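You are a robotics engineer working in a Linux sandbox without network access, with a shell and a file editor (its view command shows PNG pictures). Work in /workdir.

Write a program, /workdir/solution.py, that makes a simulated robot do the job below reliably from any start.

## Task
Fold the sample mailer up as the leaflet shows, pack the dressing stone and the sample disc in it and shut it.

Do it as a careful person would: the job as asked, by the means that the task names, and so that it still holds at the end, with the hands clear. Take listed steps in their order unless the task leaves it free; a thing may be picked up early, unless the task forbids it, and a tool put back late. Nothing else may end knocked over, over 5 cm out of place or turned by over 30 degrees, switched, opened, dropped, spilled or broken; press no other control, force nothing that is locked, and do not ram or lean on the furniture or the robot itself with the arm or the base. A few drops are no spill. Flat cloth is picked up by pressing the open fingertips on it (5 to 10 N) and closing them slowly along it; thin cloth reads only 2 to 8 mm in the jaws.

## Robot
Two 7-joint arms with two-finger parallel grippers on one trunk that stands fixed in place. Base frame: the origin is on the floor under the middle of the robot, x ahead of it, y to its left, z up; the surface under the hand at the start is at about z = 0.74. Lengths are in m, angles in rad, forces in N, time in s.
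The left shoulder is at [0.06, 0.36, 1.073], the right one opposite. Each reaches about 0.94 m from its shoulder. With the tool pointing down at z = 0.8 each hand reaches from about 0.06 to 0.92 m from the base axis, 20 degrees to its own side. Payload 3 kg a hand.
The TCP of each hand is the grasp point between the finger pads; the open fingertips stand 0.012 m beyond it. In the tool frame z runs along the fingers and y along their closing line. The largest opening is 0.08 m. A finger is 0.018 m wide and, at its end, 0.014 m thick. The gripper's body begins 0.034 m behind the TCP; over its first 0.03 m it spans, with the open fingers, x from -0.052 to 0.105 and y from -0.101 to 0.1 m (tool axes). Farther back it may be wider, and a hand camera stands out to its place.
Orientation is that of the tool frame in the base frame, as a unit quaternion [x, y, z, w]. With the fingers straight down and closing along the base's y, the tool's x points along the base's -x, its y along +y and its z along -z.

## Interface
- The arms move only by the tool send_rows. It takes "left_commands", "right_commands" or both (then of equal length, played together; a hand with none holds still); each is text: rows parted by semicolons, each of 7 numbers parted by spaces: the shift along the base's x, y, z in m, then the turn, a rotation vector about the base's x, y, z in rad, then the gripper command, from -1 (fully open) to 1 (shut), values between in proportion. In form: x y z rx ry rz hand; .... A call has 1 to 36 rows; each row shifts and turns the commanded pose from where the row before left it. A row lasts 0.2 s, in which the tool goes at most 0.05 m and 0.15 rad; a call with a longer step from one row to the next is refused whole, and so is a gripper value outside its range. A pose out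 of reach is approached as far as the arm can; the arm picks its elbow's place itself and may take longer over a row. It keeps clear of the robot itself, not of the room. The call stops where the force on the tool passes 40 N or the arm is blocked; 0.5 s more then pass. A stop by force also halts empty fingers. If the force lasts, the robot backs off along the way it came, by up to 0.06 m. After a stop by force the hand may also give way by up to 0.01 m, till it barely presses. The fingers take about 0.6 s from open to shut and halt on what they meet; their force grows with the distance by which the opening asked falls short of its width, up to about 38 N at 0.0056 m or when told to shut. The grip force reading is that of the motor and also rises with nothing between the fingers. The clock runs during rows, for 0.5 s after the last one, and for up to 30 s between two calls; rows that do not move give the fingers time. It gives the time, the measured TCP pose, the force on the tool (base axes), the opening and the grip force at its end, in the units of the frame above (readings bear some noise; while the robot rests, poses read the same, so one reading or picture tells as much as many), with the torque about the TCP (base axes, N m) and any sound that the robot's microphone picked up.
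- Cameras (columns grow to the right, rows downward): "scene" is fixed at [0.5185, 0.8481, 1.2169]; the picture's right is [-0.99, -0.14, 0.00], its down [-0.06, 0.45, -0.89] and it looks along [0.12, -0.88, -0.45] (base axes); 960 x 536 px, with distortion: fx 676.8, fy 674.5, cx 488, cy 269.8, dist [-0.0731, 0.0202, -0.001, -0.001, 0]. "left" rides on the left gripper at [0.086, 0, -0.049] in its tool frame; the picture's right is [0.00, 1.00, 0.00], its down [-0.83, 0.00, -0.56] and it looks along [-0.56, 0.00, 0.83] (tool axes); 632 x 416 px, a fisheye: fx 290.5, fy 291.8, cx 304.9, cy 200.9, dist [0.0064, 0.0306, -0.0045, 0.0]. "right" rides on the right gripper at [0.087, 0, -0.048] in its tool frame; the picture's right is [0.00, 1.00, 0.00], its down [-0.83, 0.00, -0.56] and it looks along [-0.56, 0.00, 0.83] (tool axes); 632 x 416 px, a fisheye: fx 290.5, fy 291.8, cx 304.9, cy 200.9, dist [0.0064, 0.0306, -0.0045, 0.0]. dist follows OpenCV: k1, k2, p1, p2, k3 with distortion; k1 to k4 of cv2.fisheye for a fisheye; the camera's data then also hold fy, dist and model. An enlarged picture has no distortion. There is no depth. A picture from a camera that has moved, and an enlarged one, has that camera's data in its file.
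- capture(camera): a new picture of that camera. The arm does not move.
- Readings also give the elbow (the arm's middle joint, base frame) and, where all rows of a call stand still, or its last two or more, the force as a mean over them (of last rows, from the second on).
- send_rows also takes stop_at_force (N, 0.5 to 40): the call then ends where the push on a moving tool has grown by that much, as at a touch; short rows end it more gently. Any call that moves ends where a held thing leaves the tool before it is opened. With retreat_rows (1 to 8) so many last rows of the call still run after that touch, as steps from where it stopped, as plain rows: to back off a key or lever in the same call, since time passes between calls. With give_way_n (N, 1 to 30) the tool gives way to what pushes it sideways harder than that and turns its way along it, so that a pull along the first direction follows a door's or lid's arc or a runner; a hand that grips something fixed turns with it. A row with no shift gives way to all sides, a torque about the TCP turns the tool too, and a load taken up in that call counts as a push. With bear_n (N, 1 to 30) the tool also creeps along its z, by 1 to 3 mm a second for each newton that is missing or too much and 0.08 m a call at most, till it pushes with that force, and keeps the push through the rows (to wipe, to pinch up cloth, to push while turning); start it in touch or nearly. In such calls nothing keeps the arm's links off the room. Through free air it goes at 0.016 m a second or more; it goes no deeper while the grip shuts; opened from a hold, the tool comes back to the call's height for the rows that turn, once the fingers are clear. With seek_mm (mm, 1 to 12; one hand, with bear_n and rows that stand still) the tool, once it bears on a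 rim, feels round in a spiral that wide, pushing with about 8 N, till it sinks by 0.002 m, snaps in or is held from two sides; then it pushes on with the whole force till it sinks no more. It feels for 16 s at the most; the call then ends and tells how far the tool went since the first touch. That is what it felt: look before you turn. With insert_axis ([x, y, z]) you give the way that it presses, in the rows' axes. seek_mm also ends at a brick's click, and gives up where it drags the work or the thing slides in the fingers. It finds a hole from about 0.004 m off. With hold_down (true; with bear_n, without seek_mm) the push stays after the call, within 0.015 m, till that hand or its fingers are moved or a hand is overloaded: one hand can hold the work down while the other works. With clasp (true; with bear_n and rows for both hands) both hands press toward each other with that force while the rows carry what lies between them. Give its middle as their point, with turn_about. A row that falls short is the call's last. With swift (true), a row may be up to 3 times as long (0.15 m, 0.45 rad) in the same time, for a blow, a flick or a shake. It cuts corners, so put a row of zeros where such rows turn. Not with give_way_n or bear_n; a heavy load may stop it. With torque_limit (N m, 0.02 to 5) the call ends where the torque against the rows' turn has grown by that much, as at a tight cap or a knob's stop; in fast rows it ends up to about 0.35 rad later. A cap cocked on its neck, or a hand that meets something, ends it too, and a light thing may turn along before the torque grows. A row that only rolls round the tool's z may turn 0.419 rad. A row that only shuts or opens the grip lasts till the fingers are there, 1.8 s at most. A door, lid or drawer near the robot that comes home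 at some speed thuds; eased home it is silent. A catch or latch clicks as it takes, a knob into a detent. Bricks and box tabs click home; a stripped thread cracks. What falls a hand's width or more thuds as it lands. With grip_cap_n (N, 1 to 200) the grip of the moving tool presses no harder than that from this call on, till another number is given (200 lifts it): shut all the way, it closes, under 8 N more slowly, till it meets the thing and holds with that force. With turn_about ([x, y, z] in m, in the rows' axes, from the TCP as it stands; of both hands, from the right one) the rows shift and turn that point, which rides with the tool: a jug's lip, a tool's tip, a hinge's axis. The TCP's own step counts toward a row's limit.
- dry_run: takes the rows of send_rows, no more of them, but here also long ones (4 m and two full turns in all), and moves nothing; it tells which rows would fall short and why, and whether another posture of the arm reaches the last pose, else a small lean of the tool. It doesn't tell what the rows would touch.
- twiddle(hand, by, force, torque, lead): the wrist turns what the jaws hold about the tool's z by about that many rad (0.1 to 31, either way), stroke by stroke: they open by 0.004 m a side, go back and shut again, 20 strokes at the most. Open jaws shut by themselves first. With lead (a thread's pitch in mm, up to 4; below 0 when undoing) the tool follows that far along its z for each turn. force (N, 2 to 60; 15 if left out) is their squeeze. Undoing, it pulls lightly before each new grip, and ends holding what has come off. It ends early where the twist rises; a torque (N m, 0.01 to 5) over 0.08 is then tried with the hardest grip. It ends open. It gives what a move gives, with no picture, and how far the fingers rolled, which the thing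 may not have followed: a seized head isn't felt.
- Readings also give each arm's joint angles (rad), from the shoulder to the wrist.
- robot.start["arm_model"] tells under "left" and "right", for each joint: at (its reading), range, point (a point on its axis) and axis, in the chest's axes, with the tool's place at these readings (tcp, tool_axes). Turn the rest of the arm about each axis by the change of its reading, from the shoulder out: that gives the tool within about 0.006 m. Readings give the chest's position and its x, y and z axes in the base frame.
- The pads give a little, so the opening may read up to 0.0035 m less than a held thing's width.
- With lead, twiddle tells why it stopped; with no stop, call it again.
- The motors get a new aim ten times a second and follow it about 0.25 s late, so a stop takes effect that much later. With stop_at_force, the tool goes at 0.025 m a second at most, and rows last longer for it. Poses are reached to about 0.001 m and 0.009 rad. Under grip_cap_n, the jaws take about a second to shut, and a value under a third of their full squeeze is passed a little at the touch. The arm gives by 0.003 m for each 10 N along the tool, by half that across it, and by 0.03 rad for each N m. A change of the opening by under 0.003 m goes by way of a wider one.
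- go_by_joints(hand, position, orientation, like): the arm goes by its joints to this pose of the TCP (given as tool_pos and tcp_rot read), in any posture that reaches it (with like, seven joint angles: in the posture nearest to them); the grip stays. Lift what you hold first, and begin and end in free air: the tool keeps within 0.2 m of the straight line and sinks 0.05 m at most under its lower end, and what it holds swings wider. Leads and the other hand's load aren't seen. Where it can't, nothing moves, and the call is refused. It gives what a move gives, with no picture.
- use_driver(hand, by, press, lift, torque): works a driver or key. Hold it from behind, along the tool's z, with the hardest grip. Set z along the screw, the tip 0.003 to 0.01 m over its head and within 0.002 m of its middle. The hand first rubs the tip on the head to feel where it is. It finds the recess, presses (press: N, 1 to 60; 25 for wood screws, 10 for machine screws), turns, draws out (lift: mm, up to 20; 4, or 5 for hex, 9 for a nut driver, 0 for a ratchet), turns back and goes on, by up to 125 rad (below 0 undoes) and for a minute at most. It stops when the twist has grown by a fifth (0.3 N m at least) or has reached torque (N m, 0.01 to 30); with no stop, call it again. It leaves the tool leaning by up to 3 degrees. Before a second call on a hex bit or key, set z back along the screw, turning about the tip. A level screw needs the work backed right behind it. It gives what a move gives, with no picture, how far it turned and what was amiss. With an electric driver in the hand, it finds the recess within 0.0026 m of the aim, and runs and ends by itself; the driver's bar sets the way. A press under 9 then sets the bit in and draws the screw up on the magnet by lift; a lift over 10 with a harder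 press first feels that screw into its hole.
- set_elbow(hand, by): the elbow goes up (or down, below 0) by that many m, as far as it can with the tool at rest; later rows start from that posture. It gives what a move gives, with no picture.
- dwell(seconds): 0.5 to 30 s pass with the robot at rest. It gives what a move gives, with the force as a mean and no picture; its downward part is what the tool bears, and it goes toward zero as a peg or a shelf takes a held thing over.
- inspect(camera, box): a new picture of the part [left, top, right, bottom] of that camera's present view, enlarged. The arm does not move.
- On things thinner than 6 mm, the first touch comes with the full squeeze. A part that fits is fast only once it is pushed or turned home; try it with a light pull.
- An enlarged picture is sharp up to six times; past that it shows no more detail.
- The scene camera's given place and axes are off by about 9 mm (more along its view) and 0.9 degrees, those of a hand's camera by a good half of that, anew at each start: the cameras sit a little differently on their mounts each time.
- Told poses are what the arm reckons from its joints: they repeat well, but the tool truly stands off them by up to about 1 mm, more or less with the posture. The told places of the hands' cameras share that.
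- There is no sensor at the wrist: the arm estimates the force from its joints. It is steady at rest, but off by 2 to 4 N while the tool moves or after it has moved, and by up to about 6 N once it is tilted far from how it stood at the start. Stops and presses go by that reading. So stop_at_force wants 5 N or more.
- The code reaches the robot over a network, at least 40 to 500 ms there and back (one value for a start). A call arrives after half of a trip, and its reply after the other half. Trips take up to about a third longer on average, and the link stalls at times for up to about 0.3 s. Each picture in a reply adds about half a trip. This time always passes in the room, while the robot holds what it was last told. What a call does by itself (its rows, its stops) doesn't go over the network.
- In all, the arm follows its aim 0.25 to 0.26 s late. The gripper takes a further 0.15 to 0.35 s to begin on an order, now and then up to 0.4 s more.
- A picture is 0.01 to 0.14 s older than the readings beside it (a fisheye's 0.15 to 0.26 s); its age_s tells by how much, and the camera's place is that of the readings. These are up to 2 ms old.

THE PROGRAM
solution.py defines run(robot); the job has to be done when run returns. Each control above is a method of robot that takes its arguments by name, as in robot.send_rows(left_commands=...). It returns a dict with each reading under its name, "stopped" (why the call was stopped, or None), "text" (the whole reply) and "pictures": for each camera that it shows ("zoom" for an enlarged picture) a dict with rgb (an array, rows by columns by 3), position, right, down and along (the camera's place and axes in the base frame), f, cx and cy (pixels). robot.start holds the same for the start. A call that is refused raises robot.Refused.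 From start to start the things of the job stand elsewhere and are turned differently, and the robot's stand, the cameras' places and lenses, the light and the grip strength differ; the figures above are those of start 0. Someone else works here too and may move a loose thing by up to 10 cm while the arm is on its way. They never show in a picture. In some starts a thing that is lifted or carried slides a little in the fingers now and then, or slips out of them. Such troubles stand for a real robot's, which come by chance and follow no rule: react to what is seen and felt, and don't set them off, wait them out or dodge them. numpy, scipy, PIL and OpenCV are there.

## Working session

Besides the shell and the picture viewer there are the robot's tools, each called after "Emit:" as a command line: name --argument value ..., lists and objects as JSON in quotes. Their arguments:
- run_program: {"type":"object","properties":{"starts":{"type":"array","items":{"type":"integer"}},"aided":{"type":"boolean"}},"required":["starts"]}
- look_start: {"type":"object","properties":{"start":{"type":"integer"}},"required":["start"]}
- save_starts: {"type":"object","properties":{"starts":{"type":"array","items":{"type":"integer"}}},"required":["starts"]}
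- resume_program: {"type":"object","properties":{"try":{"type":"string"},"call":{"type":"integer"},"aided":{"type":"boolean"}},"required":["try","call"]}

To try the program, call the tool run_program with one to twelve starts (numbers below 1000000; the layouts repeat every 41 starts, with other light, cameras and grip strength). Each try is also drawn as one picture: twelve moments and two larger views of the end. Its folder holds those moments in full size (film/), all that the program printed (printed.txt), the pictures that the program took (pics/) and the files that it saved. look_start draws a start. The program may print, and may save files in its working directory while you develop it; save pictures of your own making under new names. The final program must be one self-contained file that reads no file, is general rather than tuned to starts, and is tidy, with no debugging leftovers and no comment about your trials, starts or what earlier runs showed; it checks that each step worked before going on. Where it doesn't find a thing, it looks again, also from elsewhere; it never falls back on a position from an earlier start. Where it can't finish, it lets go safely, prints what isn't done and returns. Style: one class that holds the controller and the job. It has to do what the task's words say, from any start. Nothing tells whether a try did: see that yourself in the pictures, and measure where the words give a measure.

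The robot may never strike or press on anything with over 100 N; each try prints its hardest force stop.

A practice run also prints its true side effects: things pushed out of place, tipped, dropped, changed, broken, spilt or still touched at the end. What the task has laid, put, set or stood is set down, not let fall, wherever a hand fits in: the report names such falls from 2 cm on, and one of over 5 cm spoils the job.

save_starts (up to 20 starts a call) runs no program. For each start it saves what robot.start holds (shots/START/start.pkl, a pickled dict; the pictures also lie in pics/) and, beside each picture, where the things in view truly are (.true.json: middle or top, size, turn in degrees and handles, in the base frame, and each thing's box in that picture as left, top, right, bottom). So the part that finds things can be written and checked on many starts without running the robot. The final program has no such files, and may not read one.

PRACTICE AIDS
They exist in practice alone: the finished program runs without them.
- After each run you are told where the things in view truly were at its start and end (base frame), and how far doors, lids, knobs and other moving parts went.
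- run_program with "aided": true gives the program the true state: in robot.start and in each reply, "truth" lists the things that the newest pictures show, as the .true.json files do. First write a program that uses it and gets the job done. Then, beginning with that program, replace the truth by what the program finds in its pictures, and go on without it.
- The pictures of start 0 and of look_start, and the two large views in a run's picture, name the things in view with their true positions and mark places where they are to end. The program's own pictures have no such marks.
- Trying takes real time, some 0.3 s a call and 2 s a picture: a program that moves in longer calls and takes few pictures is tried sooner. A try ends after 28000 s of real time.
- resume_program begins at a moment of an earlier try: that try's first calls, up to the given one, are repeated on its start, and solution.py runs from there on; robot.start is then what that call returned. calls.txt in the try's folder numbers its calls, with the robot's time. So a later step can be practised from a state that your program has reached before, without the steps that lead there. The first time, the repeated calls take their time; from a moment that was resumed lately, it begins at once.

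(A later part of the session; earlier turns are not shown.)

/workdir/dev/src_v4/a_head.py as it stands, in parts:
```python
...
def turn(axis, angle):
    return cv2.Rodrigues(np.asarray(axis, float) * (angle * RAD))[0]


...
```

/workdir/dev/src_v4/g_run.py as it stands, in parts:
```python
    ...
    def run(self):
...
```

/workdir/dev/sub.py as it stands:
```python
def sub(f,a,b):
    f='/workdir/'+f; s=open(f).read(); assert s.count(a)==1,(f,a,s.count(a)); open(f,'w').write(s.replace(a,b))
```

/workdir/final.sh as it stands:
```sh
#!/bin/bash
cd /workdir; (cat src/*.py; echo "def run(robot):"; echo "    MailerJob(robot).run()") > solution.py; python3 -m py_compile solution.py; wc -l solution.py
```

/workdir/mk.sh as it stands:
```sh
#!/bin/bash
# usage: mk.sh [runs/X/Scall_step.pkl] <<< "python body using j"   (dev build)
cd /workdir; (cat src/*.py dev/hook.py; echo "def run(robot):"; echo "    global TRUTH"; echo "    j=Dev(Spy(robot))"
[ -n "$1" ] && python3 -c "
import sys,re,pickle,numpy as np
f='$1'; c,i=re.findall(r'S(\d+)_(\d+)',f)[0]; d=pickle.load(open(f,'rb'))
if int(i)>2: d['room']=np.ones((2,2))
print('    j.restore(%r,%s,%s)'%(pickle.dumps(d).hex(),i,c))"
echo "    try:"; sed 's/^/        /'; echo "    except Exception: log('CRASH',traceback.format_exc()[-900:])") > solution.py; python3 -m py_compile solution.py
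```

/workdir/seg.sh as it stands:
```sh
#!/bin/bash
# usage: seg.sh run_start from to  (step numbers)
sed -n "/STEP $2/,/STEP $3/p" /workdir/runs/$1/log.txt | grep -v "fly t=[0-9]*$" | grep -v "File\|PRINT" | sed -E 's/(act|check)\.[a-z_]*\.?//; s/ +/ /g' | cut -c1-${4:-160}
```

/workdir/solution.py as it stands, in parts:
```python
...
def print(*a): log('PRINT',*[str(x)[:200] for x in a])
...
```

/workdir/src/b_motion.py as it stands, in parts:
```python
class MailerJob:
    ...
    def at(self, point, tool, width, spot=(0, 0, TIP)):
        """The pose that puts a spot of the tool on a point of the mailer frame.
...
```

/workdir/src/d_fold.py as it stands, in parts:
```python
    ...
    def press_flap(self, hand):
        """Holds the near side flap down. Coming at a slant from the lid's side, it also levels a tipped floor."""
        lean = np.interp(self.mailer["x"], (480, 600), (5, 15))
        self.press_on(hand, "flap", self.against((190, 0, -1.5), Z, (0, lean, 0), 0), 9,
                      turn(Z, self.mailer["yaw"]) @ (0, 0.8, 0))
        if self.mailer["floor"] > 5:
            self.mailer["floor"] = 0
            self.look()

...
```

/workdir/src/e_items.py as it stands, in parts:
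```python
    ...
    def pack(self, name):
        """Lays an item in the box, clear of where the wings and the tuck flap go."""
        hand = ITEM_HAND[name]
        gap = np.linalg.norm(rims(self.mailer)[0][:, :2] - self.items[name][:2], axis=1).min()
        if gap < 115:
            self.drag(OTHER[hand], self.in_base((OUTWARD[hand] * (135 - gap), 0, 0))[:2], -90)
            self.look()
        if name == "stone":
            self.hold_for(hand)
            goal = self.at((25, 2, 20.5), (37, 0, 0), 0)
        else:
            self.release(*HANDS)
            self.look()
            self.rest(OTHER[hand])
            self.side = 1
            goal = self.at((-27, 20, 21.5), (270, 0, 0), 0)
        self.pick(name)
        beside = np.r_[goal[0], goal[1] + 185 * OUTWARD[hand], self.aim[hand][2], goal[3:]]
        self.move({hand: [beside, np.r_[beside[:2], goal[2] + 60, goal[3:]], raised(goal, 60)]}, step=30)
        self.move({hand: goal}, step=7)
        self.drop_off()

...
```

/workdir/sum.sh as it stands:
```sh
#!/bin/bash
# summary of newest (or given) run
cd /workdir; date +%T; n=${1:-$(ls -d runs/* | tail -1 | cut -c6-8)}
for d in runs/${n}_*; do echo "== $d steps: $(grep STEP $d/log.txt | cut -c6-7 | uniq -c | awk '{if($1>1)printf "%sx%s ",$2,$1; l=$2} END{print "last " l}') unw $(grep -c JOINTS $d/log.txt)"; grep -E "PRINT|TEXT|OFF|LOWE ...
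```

Emit:
run_program --starts '[70,68,77,78,80,81]' --aided true

```text
start 70: the program ran to its end; ended at 997 s after 407 calls; force stops 0; side effects: none; picture: runs/064_start70/film.png
truly, at the start (base frame, m): sample mailer middle [0.655, -0.153, 0.741], turned 128.0 degrees; dressing stone middle [0.824, -0.355, 0.748], turned -138.0 degrees; sample mailer inside top [0.652, -0.155, 0.743], turned 128.0 degrees; sample disc middle [0.666, 0.231, 0.748], turned -96.0 degrees; sample mailer right inner wall middle [0.538, -0.002, 0.741], turned to 0.0 degrees (shut 90.0, open 0.0); sample mailer right front ear middle [0.651, -0.012, 0.741], turned to -0.0 degrees (shut 90.0, open 0.0); sample mailer right wall top middle [0.558, -0.028, 0.741], turned to 0.0 degrees (shut 90.0, open 0.0); sample mailer right outer wall middle [0.579, -0.055, 0.741], turned to -0.0 degrees (shut 90.0, open 0.0); sample mailer right back ear middle [0.52, -0.114, 0.741], turned to 0.0 degrees (shut 90.0, open 0.0); sample mailer front wall middle [0.721, -0.101, 0.741], turned to 0.0 degrees (shut 90.0, open 0.0)
truly, at the end (base frame, m): sample mailer right wall top middle [0.57, -0.092, 0.803], turned to 80.8 degrees (shut 90.0, open 0.0); sample mailer left wall top middle [0.569, 0.088, 0.803], turned to 88.0 degrees (shut 90.0, open 0.0); sample mailer right outer wall middle [0.57, -0.095, 0.772], turned to 89.6 degrees (shut 90.0, open 0.0); sample mailer left outer wall middle [0.569, 0.092, 0.772], turned to 89.5 degrees (shut 90.0, open 0.0); sample mailer right inner wall middle [0.57, -0.088, 0.774], turned to 98.4 degrees (shut 90.0, open 0.0); sample mailer left lid wing middle [0.569, 0.078, 0.78], turned to 96.2 degrees (shut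 90.0, open 0.0); sample mailer lid middle [0.57, -0.002, 0.802], turned to 89.6 degrees (shut 90.0, open 0.0); sample mailer tuck flap middle [0.518, -0.002, 0.774], turned to 90.1 degrees (shut 90.0, open 0.0); sample mailer front wall middle [0.515, -0.002, 0.772], turned to 89.3 degrees (shut 90.0, open 0.0); sample mailer back wall middle [0.623, -0.002, 0.772], turned to 91.0 degrees (shut 90.0, open 0.0)
truly, parts that move: sample mailer right inner wall turns from 90 (shut) to 0 (open) degrees: 0 at the start, 0 to 109 on the way, 98.4 at the end; sample mailer right front ear turns from 90 (shut) to 0 (open) degrees: -0 at the start, -26.4 to 160.2 on the way, 89.5 at the end; sample mailer right wall top turns from 90 (shut) to 0 (open) degrees: 0 at the start, -0.3 to 97.8 on the way, 80.8 at the end; sample mailer right outer wall turns from 90 (shut) to 0 (open) degrees: -0 at the start, -0.7 to 90.5 on the way, 89.6 at the end; sample mailer right back ear turns from 90 (shut) to 0 (open) degrees: 0 at the start, -30.8 to 159.8 on the way, 89.5 at the end; sample mailer front wall turns from 90 (shut) to 0 (open) degrees: 0 at the start, -2.6 to 147.6 on the way, 89.3 at the end; sample mailer lid turns from 90 (shut) to 0 (open) degrees: -0 at the start, -109.3 to 89.6 on the way, 89.6 at the end; sample mailer back wall turns from 90 (shut) to 0 (open) degrees: -0 at the start, -0 to 148.9 on the way, 91 at the end

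start 68: the program ran to its end; ended at 893 s after 407 calls; force stops 0; side effects: none; picture: runs/064_start68/film.png
truly, at the start (base frame, m): sample mailer middle [0.544, 0.035, 0.741], turned -73.0 degrees; dressing stone middle [0.719, -0.231, 0.748], turned -115.0 degrees; sample mailer inside top [0.548, 0.037, 0.743], turned -73.0 degrees; sample disc middle [0.56, 0.341, 0.748], turned 66.0 degrees; sample mailer right inner wall middle [0.599, -0.148, 0.741], turned to 0.0 degrees (shut 90.0, open 0.0); sample mailer right wall top middle [0.59, -0.116, 0.741], turned to 0.0 degrees (shut 90.0, open 0.0); sample mailer left inner wall middle [0.49, 0.219, 0.741], turned to 0.0 degrees (shut 90.0, open 0.0); sample mailer left wall top middle [0.499, 0.187, 0.741], turned to 0.0 degrees (shut 90.0, open 0.0); sample mailer left back ear middle [0.592, 0.168, 0.741], turned to 0.0 degrees (shut 90.0, open 0.0); sample mailer left outer wall middle [0.509, 0.154, 0.741], turned to -0.0 degrees (shut 90.0, open 0.0); sample mailer right outer wall middle [0.58, -0.083, 0.741], turned to -0.0 degrees (shut 90.0, open 0.0); sample mailer right front ear middle [0.497, -0.097, 0.741], turned to -0.0 degrees (shut 90.0, open 0.0); sample mailer left lid wing middle [0.675, 0.183, 0.741], turned to 0.0 degrees (shut 90.0, open 0.0); sample mailer right back ear middle [0.657, -0.05, 0.741], turned to 0.0 degrees (shut 90.0, open 0.0); sample mailer left front ear middle [0.432, 0.121, 0.741], turned to -0.0 degrees (shut 90.0, open 0.0); sample mailer back wall middle [0.626, 0.06, 0.741], turned to -0.0 degrees (shut 90.0, open 0.0)
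truly, at the end (base frame, m): sample mailer left wall top middle [0.552, 0.095, 0.803], turned to 85.7 degrees (shut 90.0, open 0.0); sample mailer right wall top middle [0.55, -0.086, 0.803], turned to 81.7 degrees (shut 90.0, open 0.0); sample mailer left outer wall middle [0.552, 0.098, 0.772], turned to 89.6 degrees (shut 90.0, open 0.0); sample mailer right outer wall middle [0.55, -0.089, 0.772], turned to 89.6 degrees (shut 90.0, open 0.0); sample mailer right inner wall middle [0.55, -0.082, 0.774], turned to 97.5 degrees (shut 90.0, open 0.0); sample mailer lid middle [0.551, 0.004, 0.801], turned to 90.3 degrees (shut 90.0, open 0.0); sample mailer tuck flap middle [0.5, 0.005, 0.773], turned to 89.4 degrees (shut 90.0, open 0.0); sample mailer front wall middle [0.497, 0.005, 0.772], turned to 89.3 degrees (shut 90.0, open 0.0)
truly, parts that move: sample mailer right inner wall turns from 90 (shut) to 0 (open) degrees: 0 at the start, 0 to 105.4 on the way, 97.5 at the end; sample mailer right wall top turns from 90 (shut) to 0 (open) degrees: 0 at the start, 0 to 97.5 on the way, 81.7 at the end; sample mailer left inner wall turns from 90 (shut) to 0 (open) degrees: 0 at the start, 0 to 110.4 on the way, 93.6 at the end; sample mailer left wall top turns from 90 (shut) to 0 (open) degrees: 0 at the start, -0.5 to 97.7 on the way, 85.7 at the end; sample mailer left back ear turns from 90 (shut) to 0 (open) degrees: 0 at the start, -27.8 to 158.9 on the way, 89.5 at the end; sample mailer left outer wall turns from 90 (shut) to 0 (open) degrees: -0 at the start, -0.8 to 90.5 on the way, 89.6 at the end; sample mailer right outer wall turns from 90 (shut) to 0 (open) degrees: -0 at the start, -0 to 90.5 on the way, 89.6 at the end; sample mailer right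 front ear turns from 90 (shut) to 0 (open) degrees: -0 at the start, -25.8 to 160.3 on the way, 89.5 at the end

start 77: the program ran to its end; ended at 915 s after 411 calls; force stops 0; side effects: none; picture: runs/064_start77/film.png
truly, at the start (base frame, m): sample mailer middle [0.525, -0.096, 0.741], turned -126.0 degrees; dressing stone middle [0.518, -0.416, 0.748], turned 113.0 degrees; sample mailer inside top [0.528, -0.098, 0.743], turned -126.0 degrees; sample disc middle [0.507, 0.195, 0.748], turned 81.0 degrees; sample mailer right back ear middle [0.525, -0.236, 0.741], turned to 0.0 degrees (shut 90.0, open 0.0); sample mailer right lid wing middle [0.599, -0.279, 0.741], turned to 0.0 degrees (shut 90.0, open 0.0); sample mailer right wall top middle [0.432, -0.223, 0.741], turned to 0.0 degrees (shut 90.0, open 0.0); sample mailer right inner wall middle [0.412, -0.25, 0.741], turned to 0.0 degrees (shut 90.0, open 0.0); sample mailer right outer wall middle [0.452, -0.196, 0.741], turned to -0.0 degrees (shut 90.0, open 0.0); sample mailer left front ear middle [0.525, 0.045, 0.741], turned to -0.0 degrees (shut 90.0, open 0.0); sample mailer front wall middle [0.457, -0.046, 0.741], turned to 0.0 degrees (shut 90.0, open 0.0); sample mailer back wall middle [0.593, -0.146, 0.741], turned to -0.0 degrees (shut 90.0, open 0.0); sample mailer lid middle [0.66, -0.194, 0.741], turned to -0.0 degrees (shut 90.0, open 0.0); sample mailer right front ear middle [0.391, -0.139, 0.741], turned to -0.0 degrees (shut 90.0, open 0.0); sample mailer tuck flap middle [0.724, -0.241, 0.741], turned to -0.0 degrees (shut 90.0, open 0.0); sample mailer left outer wall middle [0.598, 0.005, 0.741], turned to -0.0 degrees (shut 90.0, open 0.0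)
truly, at the end (base frame, m): sample mailer left wall top middle [0.547, 0.091, 0.803], turned to 82.5 degrees (shut 90.0, open 0.0); sample mailer right wall top middle [0.541, -0.089, 0.803], turned to 88.1 degrees (shut 90.0, open 0.0); sample mailer left outer wall middle [0.548, 0.095, 0.772], turned to 89.6 degrees (shut 90.0, open 0.0); sample mailer right outer wall middle [0.541, -0.092, 0.772], turned to 89.5 degrees (shut 90.0, open 0.0); sample mailer left inner wall middle [0.547, 0.088, 0.773], turned to 96.8 degrees (shut 90.0, open 0.0); sample mailer right lid wing middle [0.542, -0.079, 0.779], turned to 95.2 degrees (shut 90.0, open 0.0); sample mailer lid middle [0.544, 0.001, 0.801], turned to 90.2 degrees (shut 90.0, open 0.0); sample mailer tuck flap middle [0.493, 0.003, 0.773], turned to 89.5 degrees (shut 90.0, open 0.0); sample mailer front wall middle [0.49, 0.003, 0.772], turned to 89.1 degrees (shut 90.0, open 0.0)
truly, parts that move: sample mailer right back ear turns from 90 (shut) to 0 (open) degrees: 0 at the start, -27.8 to 159.2 on the way, 89.5 at the end; sample mailer right lid wing turns from 90 (shut) to 0 (open) degrees: 0 at the start, 0 to 162.4 on the way, 95.2 at the end; sample mailer right wall top turns from 90 (shut) to 0 (open) degrees: 0 at the start, -0.2 to 98 on the way, 88.1 at the end; sample mailer right inner wall turns from 90 (shut) to 0 (open) degrees: 0 at the start, -0.2 to 111.7 on the way, 91.2 at the end; sample mailer right outer wall turns from 90 (shut) to 0 (open) degrees: -0 at the start, -0.4 to 90.5 on the way, 89.5 at the end; sample mailer left front ear turns from 90 (shut) to 0 (open) degrees: -0 at the start, -23.8 to 159.6 on the way, 89.5 at the end; sample mailer front wall turns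 from 90 (shut) to 0 (open) degrees: 0 at the start, -2.1 to 146.7 on the way, 89.1 at the end; sample mailer back wall turns from 90 (shut) to 0 (open) degrees: -0 at the start, -0 to 148.1 on the way, 91.3 at the end

start 78: the program ran to its end; ended at 857 s after 413 calls; force stops 0; side effects: none; picture: runs/064_start78/film.png
truly, at the start (base frame, m): sample mailer middle [0.671, -0.065, 0.741], turned 112.0 degrees; dressing stone middle [0.676, -0.407, 0.748], turned 128.0 degrees; sample mailer inside top [0.667, -0.066, 0.743], turned 112.0 degrees; sample disc middle [0.615, 0.223, 0.748], turned -119.0 degrees; sample mailer right inner wall middle [0.6, 0.113, 0.741], turned to 0.0 degrees (shut 90.0, open 0.0); sample mailer right wall top middle [0.612, 0.082, 0.741], turned to 0.0 degrees (shut 90.0, open 0.0); sample mailer right outer wall middle [0.625, 0.051, 0.741], turned to -0.0 degrees (shut 90.0, open 0.0); sample mailer right front ear middle [0.706, 0.072, 0.741], turned to -0.0 degrees (shut 90.0, open 0.0); sample mailer right back ear middle [0.551, 0.01, 0.741], turned to 0.0 degrees (shut 90.0, open 0.0); sample mailer right lid wing middle [0.476, -0.03, 0.741], turned to 0.0 degrees (shut 90.0, open 0.0); sample mailer left lid wing middle [0.554, -0.224, 0.741], turned to 0.0 degrees (shut 90.0, open 0.0); sample mailer tuck flap middle [0.442, -0.156, 0.741], turned to -0.0 degrees (shut 90.0, open 0.0); sample mailer lid middle [0.515, -0.127, 0.741], turned to -0.0 degrees (shut 90.0, open 0.0); sample mailer front wall middle [0.749, -0.033, 0.741], turned to 0.0 degrees (shut 90.0, open 0.0); sample mailer back wall middle [0.592, -0.096, 0.741], turned to -0.0 degrees (shut 90.0, open 0.0); sample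 mailer left back ear middle [0.636, -0.201, 0.741], turned to 0.0 degrees (shut 90.0, open 0.0)
truly, at the end (base frame, m): sample mailer middle [0.567, -0.001, 0.741], turned -91.0 degrees; sample mailer right wall top middle [0.566, -0.091, 0.803], turned to 84.7 degrees (shut 90.0, open 0.0); sample mailer left wall top middle [0.569, 0.089, 0.803], turned to 84.2 degrees (shut 90.0, open 0.0); sample mailer right outer wall middle [0.565, -0.095, 0.772], turned to 89.6 degrees (shut 90.0, open 0.0); sample mailer left outer wall middle [0.569, 0.092, 0.772], turned to 89.6 degrees (shut 90.0, open 0.0); sample mailer right inner wall middle [0.566, -0.088, 0.773], turned to 94.6 degrees (shut 90.0, open 0.0); sample mailer lid middle [0.567, -0.001, 0.801], turned to 90.1 degrees (shut 90.0, open 0.0); sample mailer tuck flap middle [0.516, 0.0, 0.773], turned to 89.5 degrees (shut 90.0, open 0.0); sample mailer front wall middle [0.513, 0.0, 0.772], turned to 89.1 degrees (shut 90.0, open 0.0)
truly, parts that move: sample mailer right inner wall turns from 90 (shut) to 0 (open) degrees: 0 at the start, 0 to 111 on the way, 94.6 at the end; sample mailer right wall top turns from 90 (shut) to 0 (open) degrees: 0 at the start, -0.3 to 98.1 on the way, 84.7 at the end; sample mailer right outer wall turns from 90 (shut) to 0 (open) degrees: -0 at the start, -0.7 to 90.5 on the way, 89.6 at the end; sample mailer right front ear turns from 90 (shut) to 0 (open) degrees: -0 at the start, -25.1 to 159.5 on the way, 89.5 at the end; sample mailer right back ear turns from 90 (shut) to 0 (open) degrees: 0 at the start, -32.2 to 159.6 on the way, 89.5 at the end; sample mailer right lid wing turns from 90 (shut) to 0 (open) degrees: 0 at the start, 0 to 161 on the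 way, 94.2 at the end; sample mailer left lid wing turns from 90 (shut) to 0 (open) degrees: 0 at the start, 0 to 163.1 on the way, 95.4 at the end; sample mailer tuck flap turns from 90 (shut) to 0 (open) degrees: -0 at the start, -0 to 111.4 on the way, 89.5 at the end

start 80: the program ran to its end; ended at 909 s after 423 calls; force stops 0; side effects: none; picture: runs/064_start80/film.png
truly, at the start (base frame, m): sample mailer middle [0.59, -0.091, 0.741], turned -4.0 degrees; dressing stone middle [0.665, -0.387, 0.748], turned -81.0 degrees; sample mailer inside top [0.59, -0.087, 0.743], turned -4.0 degrees; sample disc middle [0.473, 0.306, 0.748], turned 31.0 degrees; sample mailer left lid wing middle [0.498, 0.084, 0.741], turned to 0.0 degrees (shut 90.0, open 0.0); sample mailer tuck flap middle [0.607, 0.155, 0.741], turned to -0.0 degrees (shut 90.0, open 0.0); sample mailer lid middle [0.602, 0.076, 0.741], turned to -0.0 degrees (shut 90.0, open 0.0); sample mailer left back ear middle [0.482, 0.0, 0.741], turned to 0.0 degrees (shut 90.0, open 0.0); sample mailer left front ear middle [0.471, -0.166, 0.741], turned to -0.0 degrees (shut 90.0, open 0.0); sample mailer front wall middle [0.584, -0.175, 0.741], turned to 0.0 degrees (shut 90.0, open 0.0); sample mailer back wall middle [0.596, -0.006, 0.741], turned to -0.0 degrees (shut 90.0, open 0.0); sample mailer right lid wing middle [0.706, 0.069, 0.741], turned to 0.0 degrees (shut 90.0, open 0.0); sample mailer left outer wall middle [0.466, -0.082, 0.741], turned to -0.0 degrees (shut 90.0, open 0.0); sample mailer left wall top middle [0.433, -0.08, 0.741], turned to -0.0 degrees (shut 90.0, open 0.0); sample mailer right front ear middle [0.698, -0.182, 0.741], turned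 to -0.0 degrees (shut 90.0, open 0.0); sample mailer left inner wall middle [0.399, -0.077, 0.741], turned to -0.0 degrees (shut 90.0, open 0.0)
truly, at the end (base frame, m): sample mailer right wall top middle [0.561, -0.092, 0.803], turned to 87.3 degrees (shut 90.0, open 0.0); sample mailer left wall top middle [0.565, 0.089, 0.803], turned to 86.1 degrees (shut 90.0, open 0.0); sample mailer right outer wall middle [0.561, -0.095, 0.772], turned to 89.5 degrees (shut 90.0, open 0.0); sample mailer left outer wall middle [0.565, 0.092, 0.772], turned to 89.6 degrees (shut 90.0, open 0.0); sample mailer right lid wing middle [0.562, -0.081, 0.78], turned to 95.5 degrees (shut 90.0, open 0.0); sample mailer right inner wall middle [0.561, -0.088, 0.773], turned to 92.0 degrees (shut 90.0, open 0.0); sample mailer left lid wing middle [0.565, 0.078, 0.78], turned to 95.5 degrees (shut 90.0, open 0.0); sample mailer lid middle [0.563, -0.002, 0.802], turned to 89.3 degrees (shut 90.0, open 0.0); sample mailer tuck flap middle [0.511, -0.001, 0.775], turned to 90.3 degrees (shut 90.0, open 0.0); sample mailer front wall middle [0.509, -0.001, 0.772], turned to 89.3 degrees (shut 90.0, open 0.0); sample mailer back wall middle [0.616, -0.003, 0.772], turned to 91.0 degrees (shut 90.0, open 0.0)
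truly, parts that move: sample mailer left lid wing turns from 90 (shut) to 0 (open) degrees: 0 at the start, 0 to 163.1 on the way, 95.5 at the end; sample mailer tuck flap turns from 90 (shut) to 0 (open) degrees: -0 at the start, -2.4 to 111.4 on the way, 90.3 at the end; sample mailer lid turns from 90 (shut) to 0 (open) degrees: -0 at the start, -108.7 to 89.3 on the way, 89.3 at the end; sample mailer left back ear turns from 90 (shut) to 0 (open) degrees: 0 at the start, -29.7 to 160.7 on the way, 89.5 at the end; sample mailer left front ear turns from 90 (shut) to 0 (open) degrees: -0 at the start, -25.2 to 160.3 on the way, 89.5 at the end; sample mailer front wall turns from 90 (shut) to 0 (open) degrees: 0 at the start, -3 to 147.2 on the way, 89.3 at the end; sample mailer back wall turns from 90 (shut) to 0 (open) degrees: -0 at the start, -0 to 148.6 on the way, 91 at the end; sample mailer right lid wing turns from 90 (shut) to 0 (open) degrees: 0 at the start, 0 to 163.5 on the way, 95.5 at the end

start 81: the program ran to its end; ended at 1024 s after 443 calls; force stops 0; side effects: none; picture: runs/064_start81/film.png
truly, at the start (base frame, m): sample mailer middle [0.489, -0.029, 0.741], turned -35.0 degrees; dressing stone middle [0.553, -0.291, 0.748], turned -105.0 degrees; sample mailer inside top [0.491, -0.026, 0.743], turned -35.0 degrees; sample disc middle [0.574, 0.265, 0.748], turned -22.0 degrees; sample mailer left lid wing middle [0.5, 0.168, 0.741], turned to 0.0 degrees (shut 90.0, open 0.0); sample mailer lid middle [0.585, 0.108, 0.741], turned to -0.0 degrees (shut 90.0, open 0.0); sample mailer tuck flap middle [0.63, 0.173, 0.741], turned to -0.0 degrees (shut 90.0, open 0.0); sample mailer right inner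 wall middle [0.646, -0.138, 0.741], turned to 0.0 degrees (shut 90.0, open 0.0); sample mailer left back ear middle [0.443, 0.104, 0.741], turned to 0.0 degrees (shut 90.0, open 0.0); sample mailer back wall middle [0.538, 0.04, 0.741], turned to -0.0 degrees (shut 90.0, open 0.0); sample mailer right front ear middle [0.535, -0.162, 0.741], turned to -0.0 degrees (shut 90.0, open 0.0); sample mailer right wall top middle [0.619, -0.119, 0.741], turned to 0.0 degrees (shut 90.0, open 0.0); sample mailer right outer wall middle [0.591, -0.1, 0.741], turned to -0.0 degrees (shut 90.0, open 0.0); sample mailer right lid wing middle [0.671, 0.049, 0.741], turned to 0.0 degrees (shut 90.0, open 0.0); sample mailer left outer wall middle [0.387, 0.042, 0.741], turned to -0.0 degrees (shut 90.0, open 0.0); sample mailer right back ear middle [0.63, -0.026, 0.741], turned to 0.0 degrees (shut 90.0, open 0.0)
truly, at the end (base frame, m): sample mailer left wall top middle [0.521, 0.109, 0.803], turned to 81.8 degrees (shut 90.0, open 0.0); sample mailer left outer wall middle [0.522, 0.112, 0.772], turned to 89.6 degrees (shut 90.0, open 0.0); sample mailer left inner wall middle [0.521, 0.105, 0.773], turned to 97.4 degrees (shut 90.0, open 0.0); sample mailer right wall top middle [0.516, -0.071, 0.803], turned to 85.9 degrees (shut 90.0, open 0.0); sample mailer right outer wall middle [0.516, -0.075, 0.772], turned to 89.6 degrees (shut 90.0, open 0.0); sample mailer right inner wall middle [0.516, -0.068, 0.773], turned to 93.4 degrees (shut 90.0, open 0.0); sample mailer right lid wing middle [0.517, -0.062, 0.779], turned to 94.2 degrees (shut 90.0, open 0.0); sample mailer lid middle [0.519, 0.019, 0.801], turned to 89.9 degrees (shut 90.0, open 0.0); sample mailer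 tuck flap middle [0.467, 0.02, 0.773], turned to 89.7 degrees (shut 90.0, open 0.0); sample mailer front wall middle [0.464, 0.02, 0.772], turned to 89.1 degrees (shut 90.0, open 0.0); sample mailer back wall middle [0.572, 0.017, 0.772], turned to 91.3 degrees (shut 90.0, open 0.0)
truly, parts that move: sample mailer left lid wing turns from 90 (shut) to 0 (open) degrees: 0 at the start, 0 to 162.1 on the way, 95.2 at the end; sample mailer lid turns from 90 (shut) to 0 (open) degrees: -0 at the start, -108.6 to 89.9 on the way, 89.9 at the end; sample mailer tuck flap turns from 90 (shut) to 0 (open) degrees: -0 at the start, -0.3 to 112 on the way, 89.7 at the end; sample mailer right inner wall turns from 90 (shut) to 0 (open) degrees: 0 at the start, 0 to 110.4 on the way, 93.4 at the end; sample mailer left back ear turns from 90 (shut) to 0 (open) degrees: 0 at the start, -32.7 to 161.3 on the way, 89.5 at the end; sample mailer back wall turns from 90 (shut) to 0 (open) degrees: -0 at the start, -0 to 149.3 on the way, 91.3 at the end; sample mailer right front ear turns from 90 (shut) to 0 (open) degrees: -0 at the start, -26.9 to 160.5 on the way, 89.5 at the end; sample mailer right wall top turns from 90 (shut) to 0 (open) degrees: 0 at the start, -0.1 to 97.9 on the way, 85.9 at the end
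```

```bash
cd /workdir && ./sum.sh; cp -r src dev/src_v5; ./seg.sh 064_start70 01 02 170 | head -30; grep -h "SPOT" runs/064_*/log.txt | awk 'NR<60' | cut -c1-100 | tail -12
```

```text
00:23:46
== runs/064_start68 steps: last 18 unw 2
PRINT The mailer is folded, packed and shut.
== runs/064_start70 steps: last 18 unw 2
#215 act.roll_side t=552 TEXT ['stopped in row 5 (left hand): the held thing left the tool; the commanded pose is now the measured one']
PRINT The mailer is folded, packed and shut.
== runs/064_start77 steps: last 18 unw 2
PRINT The mailer is folded, packed and shut.
== runs/064_start78 steps: last 18 unw 2
PRINT The mailer is folded, packed and shut.
== runs/064_start80 steps: last 18 unw 3
PRINT The mailer is folded, packed and shut.
== runs/064_start81 steps: 13x2 last 18 unw 2
#282 act.pack t=667 TEXT ['stopped in row 17 (right hand): the held thing left the tool; the commanded pose is now the measured one']
#394 act.fold_wing t=901 lid=-109 Rw=160 OFF right [ 656.     3.1   72.4 -180.9   -0.4  -25.    80. ] [ 0.2 -4.   0.7 -0.2  0.3  0. ] [0.496, 0.74, 0.009, 1.721, 0.724, 0.581, -0.075]
PRINT The mailer is folded, packed and shut.
STEP 01putitemsaside #16
SPOT stone True [ 824. -356. 42.] ([0.824, -0.355, 0.748], -138.0)
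#21 pick t=51 d=[ 0.4 -0.5] 0.0
#22 pick.grip t=52 d=[ 0.4 -0.5] 0.0 rw=31.5
#23 pick t=54 d=[ 0.4 -0.5] 0.0 rw=31.5
#24 set_down t=56 d=[ 0.4 -0.4] 0.1 rw=31.5
#25 set_down t=58 d=[ 0.4 -0.4] 0.1 rw=31.5
#26 set_down.drop_off.grip t=60 d=[ 0.4 -0.4] 0.1
#27 set_down.drop_off t=62 d=[ 0.4 -0.4] 0.1
SPOT disc True [667. 231. 0.] ([0.666, 0.231, 0.748], -96.0)
#32 pick t=72 d=[ 0.4 -0.4] 0.0
#33 pick.grip t=74 d=[ 0.4 -0.4] 0.0 lw=54.5
#34 pick t=75 d=[ 0.4 -0.4] 0.0 lw=54.5
#35 set_down t=79 d=[ 0.4 -0.3] 0.1 lw=54.5
#36 set_down t=81 d=[ 0.4 -0.3] 0.1 lw=54.5
#37 set_down.drop_off.grip t=82 d=[ 0.4 -0.3] 0.1
#38 set_down.drop_off t=84 d=[ 0.4 -0.3] 0.1
LOOK4 01putitemsaside 0.004 #42 [ 655. -153.6 127.7] d=[ 0.8 -0.5] 0.0
STEP 02layblankacross #42
SPOT disc True [582.8  26.7   0. ] ([0.581, 0.027, 0.76], 92.0)
SPOT stone True [ 551. -290.   76.] ([0.553, -0.291, 0.748], -105.0)
SPOT disc True [573. 264.   0.] ([0.574, 0.265, 0.748], -22.0)
SPOT stone True [ 551. -293.   75.] ([0.553, -0.291, 0.748], -105.0)
SPOT disc True [572. 264.   0.] ([0.574, 0.265, 0.748], -22.0)
SPOT stone True [ 549. -460.   75.] ([0.551, -0.458, 0.748], -105.0)
SPOT stone False [ 549. -460.   75.] ([0.517, -0.206, 0.748], -54.0)
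SPOT stone True [ 515. -206.  -54.] ([0.517, -0.206, 0.748], -54.0)
SPOT stone True [ 517. -208.  -54.] ([0.517, -0.206, 0.748], -54.0)
SPOT stone True [515.9  -4.8 -54. ] ([0.517, -0.003, 0.752], -54.0)
SPOT disc True [569. 459.   0.] ([0.57, 0.46, 0.748], -22.0)
SPOT disc True [536.6  46.1   0. ] ([0.539, 0.046, 0.751], 33.0)
```

View /workdir/runs/064_start81/film.png

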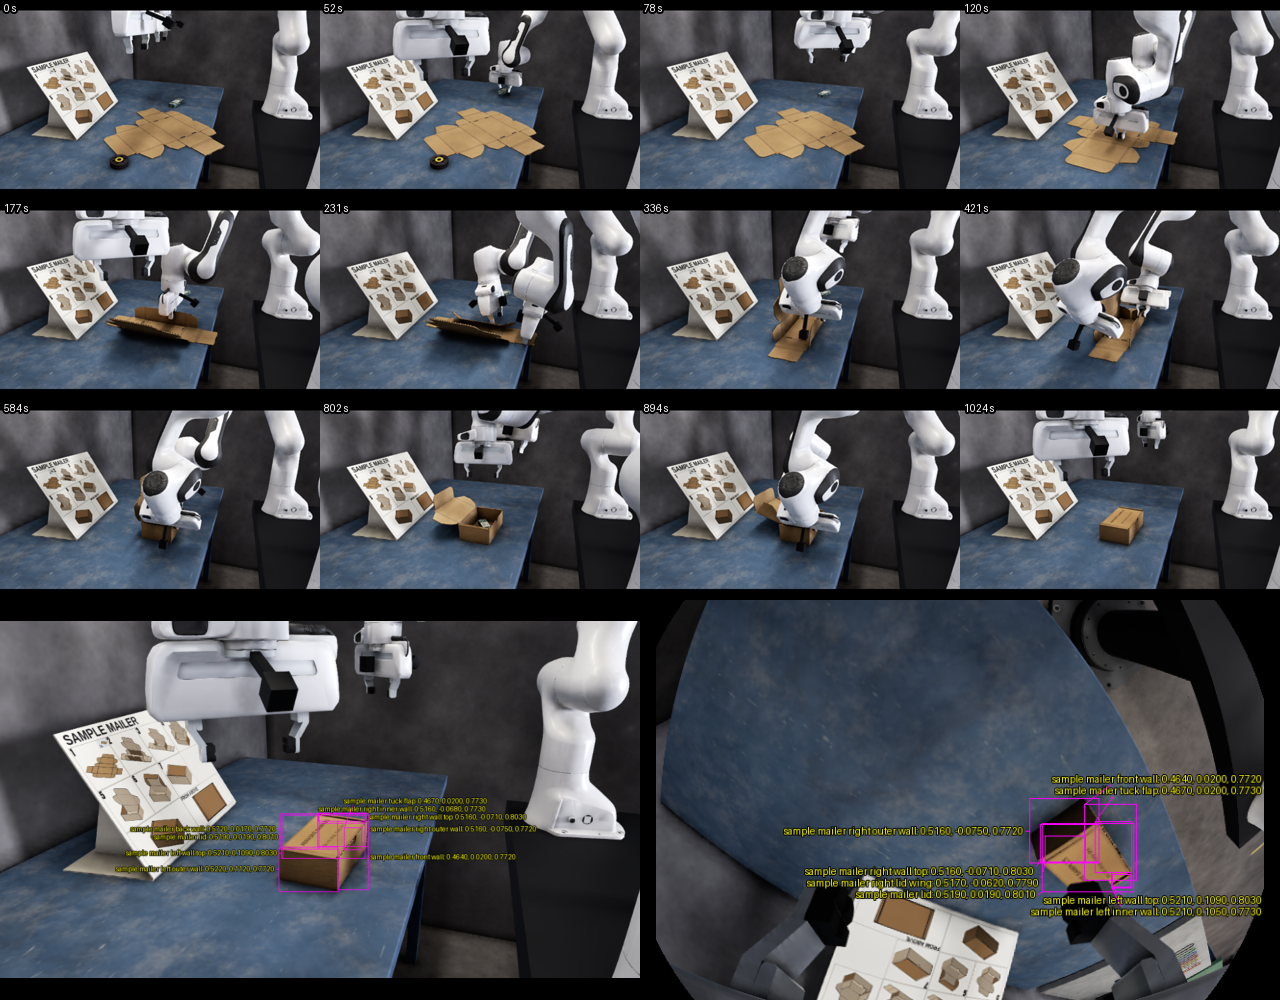

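```bash
cd /workdir; ./mk.sh runs/063_start70/S31_1.pkl <<'E'
j.limit=4; j.last=1; j.run()
E
```

```text
(no output)
```

Emit:
resume_program --try "063_start70" --call 31 --aided true

```text
start 70: the program ran to its end; ended at 130 s after 27 calls; force stops 0; side effects: none; picture: runs/065_start70/film.png
truly, at the start (base frame, m): sample mailer middle [0.655, -0.153, 0.741], turned 128.0 degrees; dressing stone middle [0.824, -0.355, 0.748], turned -138.0 degrees; sample mailer inside top [0.652, -0.155, 0.743], turned 128.0 degrees; sample disc middle [0.666, 0.231, 0.748], turned -96.0 degrees; sample mailer right inner wall middle [0.538, -0.002, 0.741], turned to 0.0 degrees (shut 90.0, open 0.0); sample mailer right front ear middle [0.651, -0.012, 0.741], turned to -0.0 degrees (shut 90.0, open 0.0); sample mailer right wall top middle [0.558, -0.028, 0.741], turned to 0.0 degrees (shut 90.0, open 0.0); sample mailer right outer wall middle [0.579, -0.055, 0.741], turned to -0.0 degrees (shut 90.0, open 0.0); sample mailer right back ear middle [0.52, -0.114, 0.741], turned to 0.0 degrees (shut 90.0, open 0.0); sample mailer front wall middle [0.721, -0.101, 0.741], turned to 0.0 degrees (shut 90.0, open 0.0)
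truly, at the end (base frame, m): sample mailer middle [0.655, -0.153, 0.741], turned 128.0 degrees; dressing stone middle [0.676, -0.461, 0.748], turned -149.0 degrees; sample mailer inside top [0.652, -0.155, 0.743], turned 128.0 degrees; sample disc middle [0.666, 0.461, 0.748], turned -97.0 degrees; sample mailer tuck flap middle [0.46, -0.304, 0.741], turned to -0.0 degrees (shut 90.0, open 0.0); sample mailer lid middle [0.523, -0.255, 0.741], turned to -0.0 degrees (shut 90.0, open 0.0); sample mailer left lid wing middle [0.586, -0.338, 0.741], turned to 0.0 degrees (shut 90.0, open 0.0); sample mailer back wall middle [0.588, -0.205, 0.741], turned to -0.0 degrees (shut 90.0, open 0.0); sample mailer left back ear middle [0.659, -0.293, 0.741], turned to 0.0 degrees (shut 90.0, open 0.0); sample mailer right lid wing middle [0.458, -0.173, 0.741], turned to 0.0 degrees (shut 90.0, open 0.0); sample mailer right back ear middle [0.52, -0.114, 0.741], turned to 0.0 degrees (shut 90.0, open 0.0); sample mailer left outer wall middle [0.731, -0.251, 0.741], turned to -0.0 degrees (shut 90.0, open 0.0); sample mailer left wall top middle [0.752, -0.277, 0.741], turned to 0.0 degrees (shut 90.0, open 0.0); sample mailer left inner wall middle [0.772, -0.304, 0.741], turned to 0.0 degrees (shut 90.0, open 0.0); sample mailer right outer wall middle [0.579, -0.055, 0.741], turned to -0.0 degrees (shut 90.0, open 0.0); sample mailer right wall top middle [0.558, -0.028, 0.741], turned to 0.0 degrees (shut 90.0, open 0.0)
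truly, parts that move: sample mailer right inner wall turns from 90 (shut) to 0 (open) degrees: 0 at the start, 0 to 0 on the way, 0 at the end; sample mailer right front ear turns from 90 (shut) to 0 (open) degrees: -0 at the start, -0 to -0 on the way, -0 at the end; sample mailer right wall top turns from 90 (shut) to 0 (open) degrees: 0 at the start, 0 to 0 on the way, 0 at the end; sample mailer right outer wall turns from 90 (shut) to 0 (open) degrees: -0 at the start, -0 to -0 on the way, -0 at the end; sample mailer right back ear turns from 90 (shut) to 0 (open) degrees: 0 at the start, 0 to 0 on the way, 0 at the end; sample mailer front wall turns from 90 (shut) to 0 (open) degrees: 0 at the start, 0 to 0 on the way, 0 at the end; sample mailer lid turns from 90 (shut) to 0 (open) degrees: -0 at the start, -0 to -0 on the way, -0 at the end; sample mailer back wall turns from 90 (shut) to 0 (open) degrees: -0 at the start, -0 to -0 on the way, -0 at the end
```

```bash
cd /workdir && sed -E 's/ +/ /g' runs/065_start70/log.txt | cut -c1-170 | head -16; ./final.sh; tail -22 solution.py; python3 - <<'E'
import ast,re
s=open('solution.py').read(); t=ast.parse(s)
names=[n.name for n in ast.walk(t) if isinstance(n,(ast.FunctionDef,ast.ClassDef))]+[x.id for n in t.body if isinstance(n,ast.Assign) for x in ast.walk(n.targets[0]) if isinstance(x,ast.Name)]+['contextlib','itertools','re','partial','least_squares','Rotation']
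print([n for n in names if len(re.findall(r'\b'+n+r'\b',s))<2])
E
```

```text
STEP 01putitemsaside #0
#1 act.park.rest.fly t=77
#2 act.park.pick.fly t=80
SPOT stone True [ 898. -386. 31.] ([0.897, -0.385, 0.748], -149.0)
#5 act.park.pick t=86 d=[ 1.2 -0.6] 0.1
#6 act.park.pick.grip t=88 d=[ 1.2 -0.6] 0.1 rw=32.6
#7 act.park.pick t=90 d=[ 1.2 -0.6] 0.1 rw=32.6
#8 act.park.set_down t=93 d=[ 1.2 -0.6] 0.1 rw=32.6
#9 act.park.set_down t=94 d=[ 1.2 -0.6] 0.1 rw=32.5
#10 act.park.set_down.drop_off.grip t=96 d=[ 1.2 -0.6] 0.1
#11 act.park.set_down.drop_off t=98 d=[ 1.2 -0.6] 0.1
#12 act.park.rest.fly t=100
#13 act.park.pick.fly t=104
SPOT disc True [667. 231. 0.] ([0.666, 0.231, 0.748], -96.0)
#16 act.park.pick t=108 d=[ 1.1 -0.5] 0.0
#17 act.park.pick.grip t=110 d=[ 1.1 -0.5] 0.0 lw=54.3
1337 solution.py

        for self.retries in range(5):
            self.attempt(self.unwind)
            self.attempt(action)
            done = self.attempt(check)
            if done is None:
                done = self.attempt(check)
            if done is not False:
                return bool(done)
        return False

    def run(self):
        plan = list(self.plan())
        while plan and self.carry_out(*plan[0][1:]):
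            plan.pop(0)
        self.attempt(lambda: self.release(*HANDS))
        self.attempt(lambda: self.rest(*HANDS))
        print("Not done: " + "; ".join(step[0] for step in plan) if plan else "The mailer is folded, packed and shut.")


def run(robot):
    MailerJob(robot).run()
['__init__', 'Y']
```

```bash
cd /workdir && ./seg.sh 064_start80 13 15 190 | head -50; for d in runs/063_* runs/064_* runs/059_*; do echo "$d $(sed -n '/STEP 13/,/STEP 15/p' $d/log.txt | grep 'SPOT' | grep -v '0.748\]' | sed -E 's/SPOT (.)[a-z]* (True|False) \[[^]]*\]/\1/' | tr '\n' ' ')"; done
```

```text
STEP 13packstone #291
#292 hold_for.bear_down t=626 d=[1.9 1.8] 0.5 |l e=[0.8 1. 6.4] F=[-1 -1 14] lw=2.6
SPOT stone True [ 664. -461. -81.] ([0.664, -0.458, 0.748], -81.0)
#296 pick t=633 d=[1.9 1.8] 0.5 |l e=[0.8 1. 6.4] F=[-3 -1 12] lw=2.6
#297 pick.grip t=635 d=[1.9 1.8] 0.5 |l e=[0.8 1.1 6.4] F=[-2 -2 13] lw=2.6 rw=31.4
#298 pick t=636 d=[1.9 1.8] 0.5 |l e=[0.8 1.1 6.4] F=[-1 -2 12] lw=2.6 rw=31.4
#299 t=641 d=[1.9 1.8] 0.5 |l e=[0.7 1. 6.3] F=[ 0 -1 12] lw=2.6 rw=31.4
#300 t=643 d=[1.9 1.8] 0.5 |l e=[0.7 1. 6.3] F=[ 0 -2 12] lw=2.6 rw=31.4
#301 drop_off.grip t=645 d=[1.9 1.8] 0.5 |l e=[0.7 1. 6.3] F=[-1 -2 12] lw=2.6
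#302 drop_off t=646 d=[1.9 1.8] 0.5 |l e=[0.7 1. 6.3] F=[ 0 -1 13] lw=2.6
LOOK20 13packstone 0.007 #308 [560.5 0.7 -90.4] d=[1.7 1.6] 0.4 Rt=81/88 Ri=98/92 Lt=81/86 Li=98/93
SPOT stone True [560.5 -23.3 -54. ] ([0.561, -0.022, 0.752], -54.0)
STEP 14packdisc #312
#313 release t=662 d=[1.7 1.5] 0.5 lw=2.6
#314 release.let_go.grip t=664 d=[1.7 1.6] 0.4
#315 release.let_go t=665 d=[1.7 1.5] 0.5
LOOK22 14packdisc 0.005 #319 [560.8 -1.2 -90.1] d=[-0.2 1.2] 0.1 Rt=81/88 Ri=98/92 Lt=81/86 Li=98/93
SPOT disc True [539. 459. 0.] ([0.539, 0.461, 0.748], 35.0)
#324 pick t=678 d=[-0.2 1.2] 0.1
#325 pick.grip t=680 d=[-0.2 1.2] 0.1 lw=55.4
#326 pick t=681 d=[-0.2 1.2] 0.1 lw=55.4
#327 t=686 d=[-0.2 1.2] 0.1 lw=55.4
#328 t=688 d=[-0.3 1.3] 0.1 lw=55.4
#329 drop_off.grip t=690 d=[-0.3 1.3] 0.1
#330 drop_off t=692 d=[-0.2 1.2] 0.1
LOOK24 14packdisc 0.005 #334 [560.8 -1.3 -90.1] d=[-0.3 1.1] 0.1 Rt=81/88 Ri=98/92 Lt=81/86 Li=98/93
SPOT disc True [582.8 26.7 0. ] ([0.581, 0.027, 0.76], 92.0)
STEP 15foldleftwingin #338
runs/063_start31 s ([0.557, -0.021, 0.752], -53.0) d ([0.576, 0.026, 0.751], -94.0) 
runs/063_start47 s ([0.493, -0.02, 0.752], -54.0) d ([0.512, 0.029, 0.76], 97.0) 
runs/063_start57 s ([0.565, -0.021, 0.752], 127.0) d ([0.586, 0.028, 0.751], 148.0) 
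runs/063_start61 s ([0.519, -0.019, 0.752], 127.0) d ([0.537, 0.03, 0.76], 44.0) 
runs/063_start63 s ([0.475, -0.021, 0.752], 129.0) d ([0.492, 0.028, 0.751], 88.0) 
runs/063_start66 s ([0.512, -0.025, 0.752], 126.0) d ([0.533, 0.025, 0.751], 74.0) 
runs/063_start67 s ([0.566, -0.019, 0.752], 126.0) d ([0.586, 0.032, 0.751], 76.0) 
runs/063_start68 s ([0.554, -0.003, 0.752], -53.0) d ([0.573, 0.047, 0.751], 122.0) 
runs/063_start69 s ([0.558, -0.023, 0.752], -53.0) d ([0.579, 0.024, 0.76], -77.0) 
runs/063_start70 
runs/063_start74 s ([0.552, -0.028, 0.752], -55.0) d ([0.573, 0.021, 0.76], 44.0) 
runs/063_start75 s ([0.558, -0.021, 0.752], -52.0) d ([0.574, 0.028, 0.76], 166.0) 
runs/064_start68 s ([0.55, -0.02, 0.752], -53.0) d ([0.571, 0.033, 0.751], 122.0) 
runs/064_start70 s ([0.568, -0.022, 0.751], -52.0) d ([0.586, 0.026, 0.751], -41.0) 
runs/064_start77 s ([0.545, -0.022, 0.752], 127.0) d ([0.567, 0.03, 0.751], 135.0) 
runs/064_start78 s ([0.564, -0.022, 0.752], 127.0) d ([0.585, 0.027, 0.751], -64.0) 
runs/064_start80 s ([0.561, -0.022, 0.752], -54.0) d ([0.581, 0.027, 0.76], 92.0) 
runs/064_start81 s ([0.517, -0.003, 0.752], -54.0) d ([0.539, 0.046, 0.751], 33.0) 
runs/059_start41 s ([0.571, -0.02, 0.752], 128.0) d ([0.59, 0.033, 0.751], 25.0) 
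runs/059_start42 s ([0.562, -0.027, 0.752], -53.0) d ([0.581, 0.021, 0.751], -6.0) 
runs/059_start45 
runs/059_start46 s ([0.483, -0.021, 0.752], -54.0) d ([0.503, 0.031, 0.751], 149.0) 
runs/059_start47 s ([0.492, -0.02, 0.752], -55.0) d ([0.514, 0.03, 0.76], 96.0) 
runs/059_start48 s ([0.511, -0.024, 0.752], -53.0) d ([0.532, 0.031, 0.751], 24.0) 
runs/059_start51 s ([0.524, -0.02, 0.752], -53.0) d ([0.545, 0.029, 0.751], 45.0) 
runs/059_start52 s ([0.553, -0.016, 0.752], -52.0) d ([0.578, 0.011, 0.751], -105.0) 
runs/059_start53 s ([0.559, -0.026, 0.752], 125.0) d ([0.583, 0.029, 0.751], -26.0) 
runs/059_start54 s ([0.562, -0.022, 0.752], 127.0) d ([0.583, 0.026, 0.76], -103.0) 
runs/059_start55 
runs/059_start62 s ([0.584, -0.022, 0.751], -53.0) d ([0.603, 0.027, 0.751], 90.0) 
```

```bash
cd /workdir && python3 - <<'E'
exec(open('dev/sub.py').read())
sub('src/e_items.py','self.at((25, 2, 20.5), (37, 0, 0), 0)','self.at((27.5, 1.5, 20.5), (41, 0, 0), 0)')
sub('src/e_items.py','self.at((-27, 20, 21.5), (270, 0, 0), 0)','self.at((-27, 21.5, 21.5), (270, 0, 0), 0)')
sub('src/d_fold.py','turn(Z, self.mailer["yaw"]) @ (0, 0.8, 0))','0.8 * turn(Z, self.mailer["yaw"]) @ Y)')
E
./final.sh
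```

```text
1337 solution.py
```

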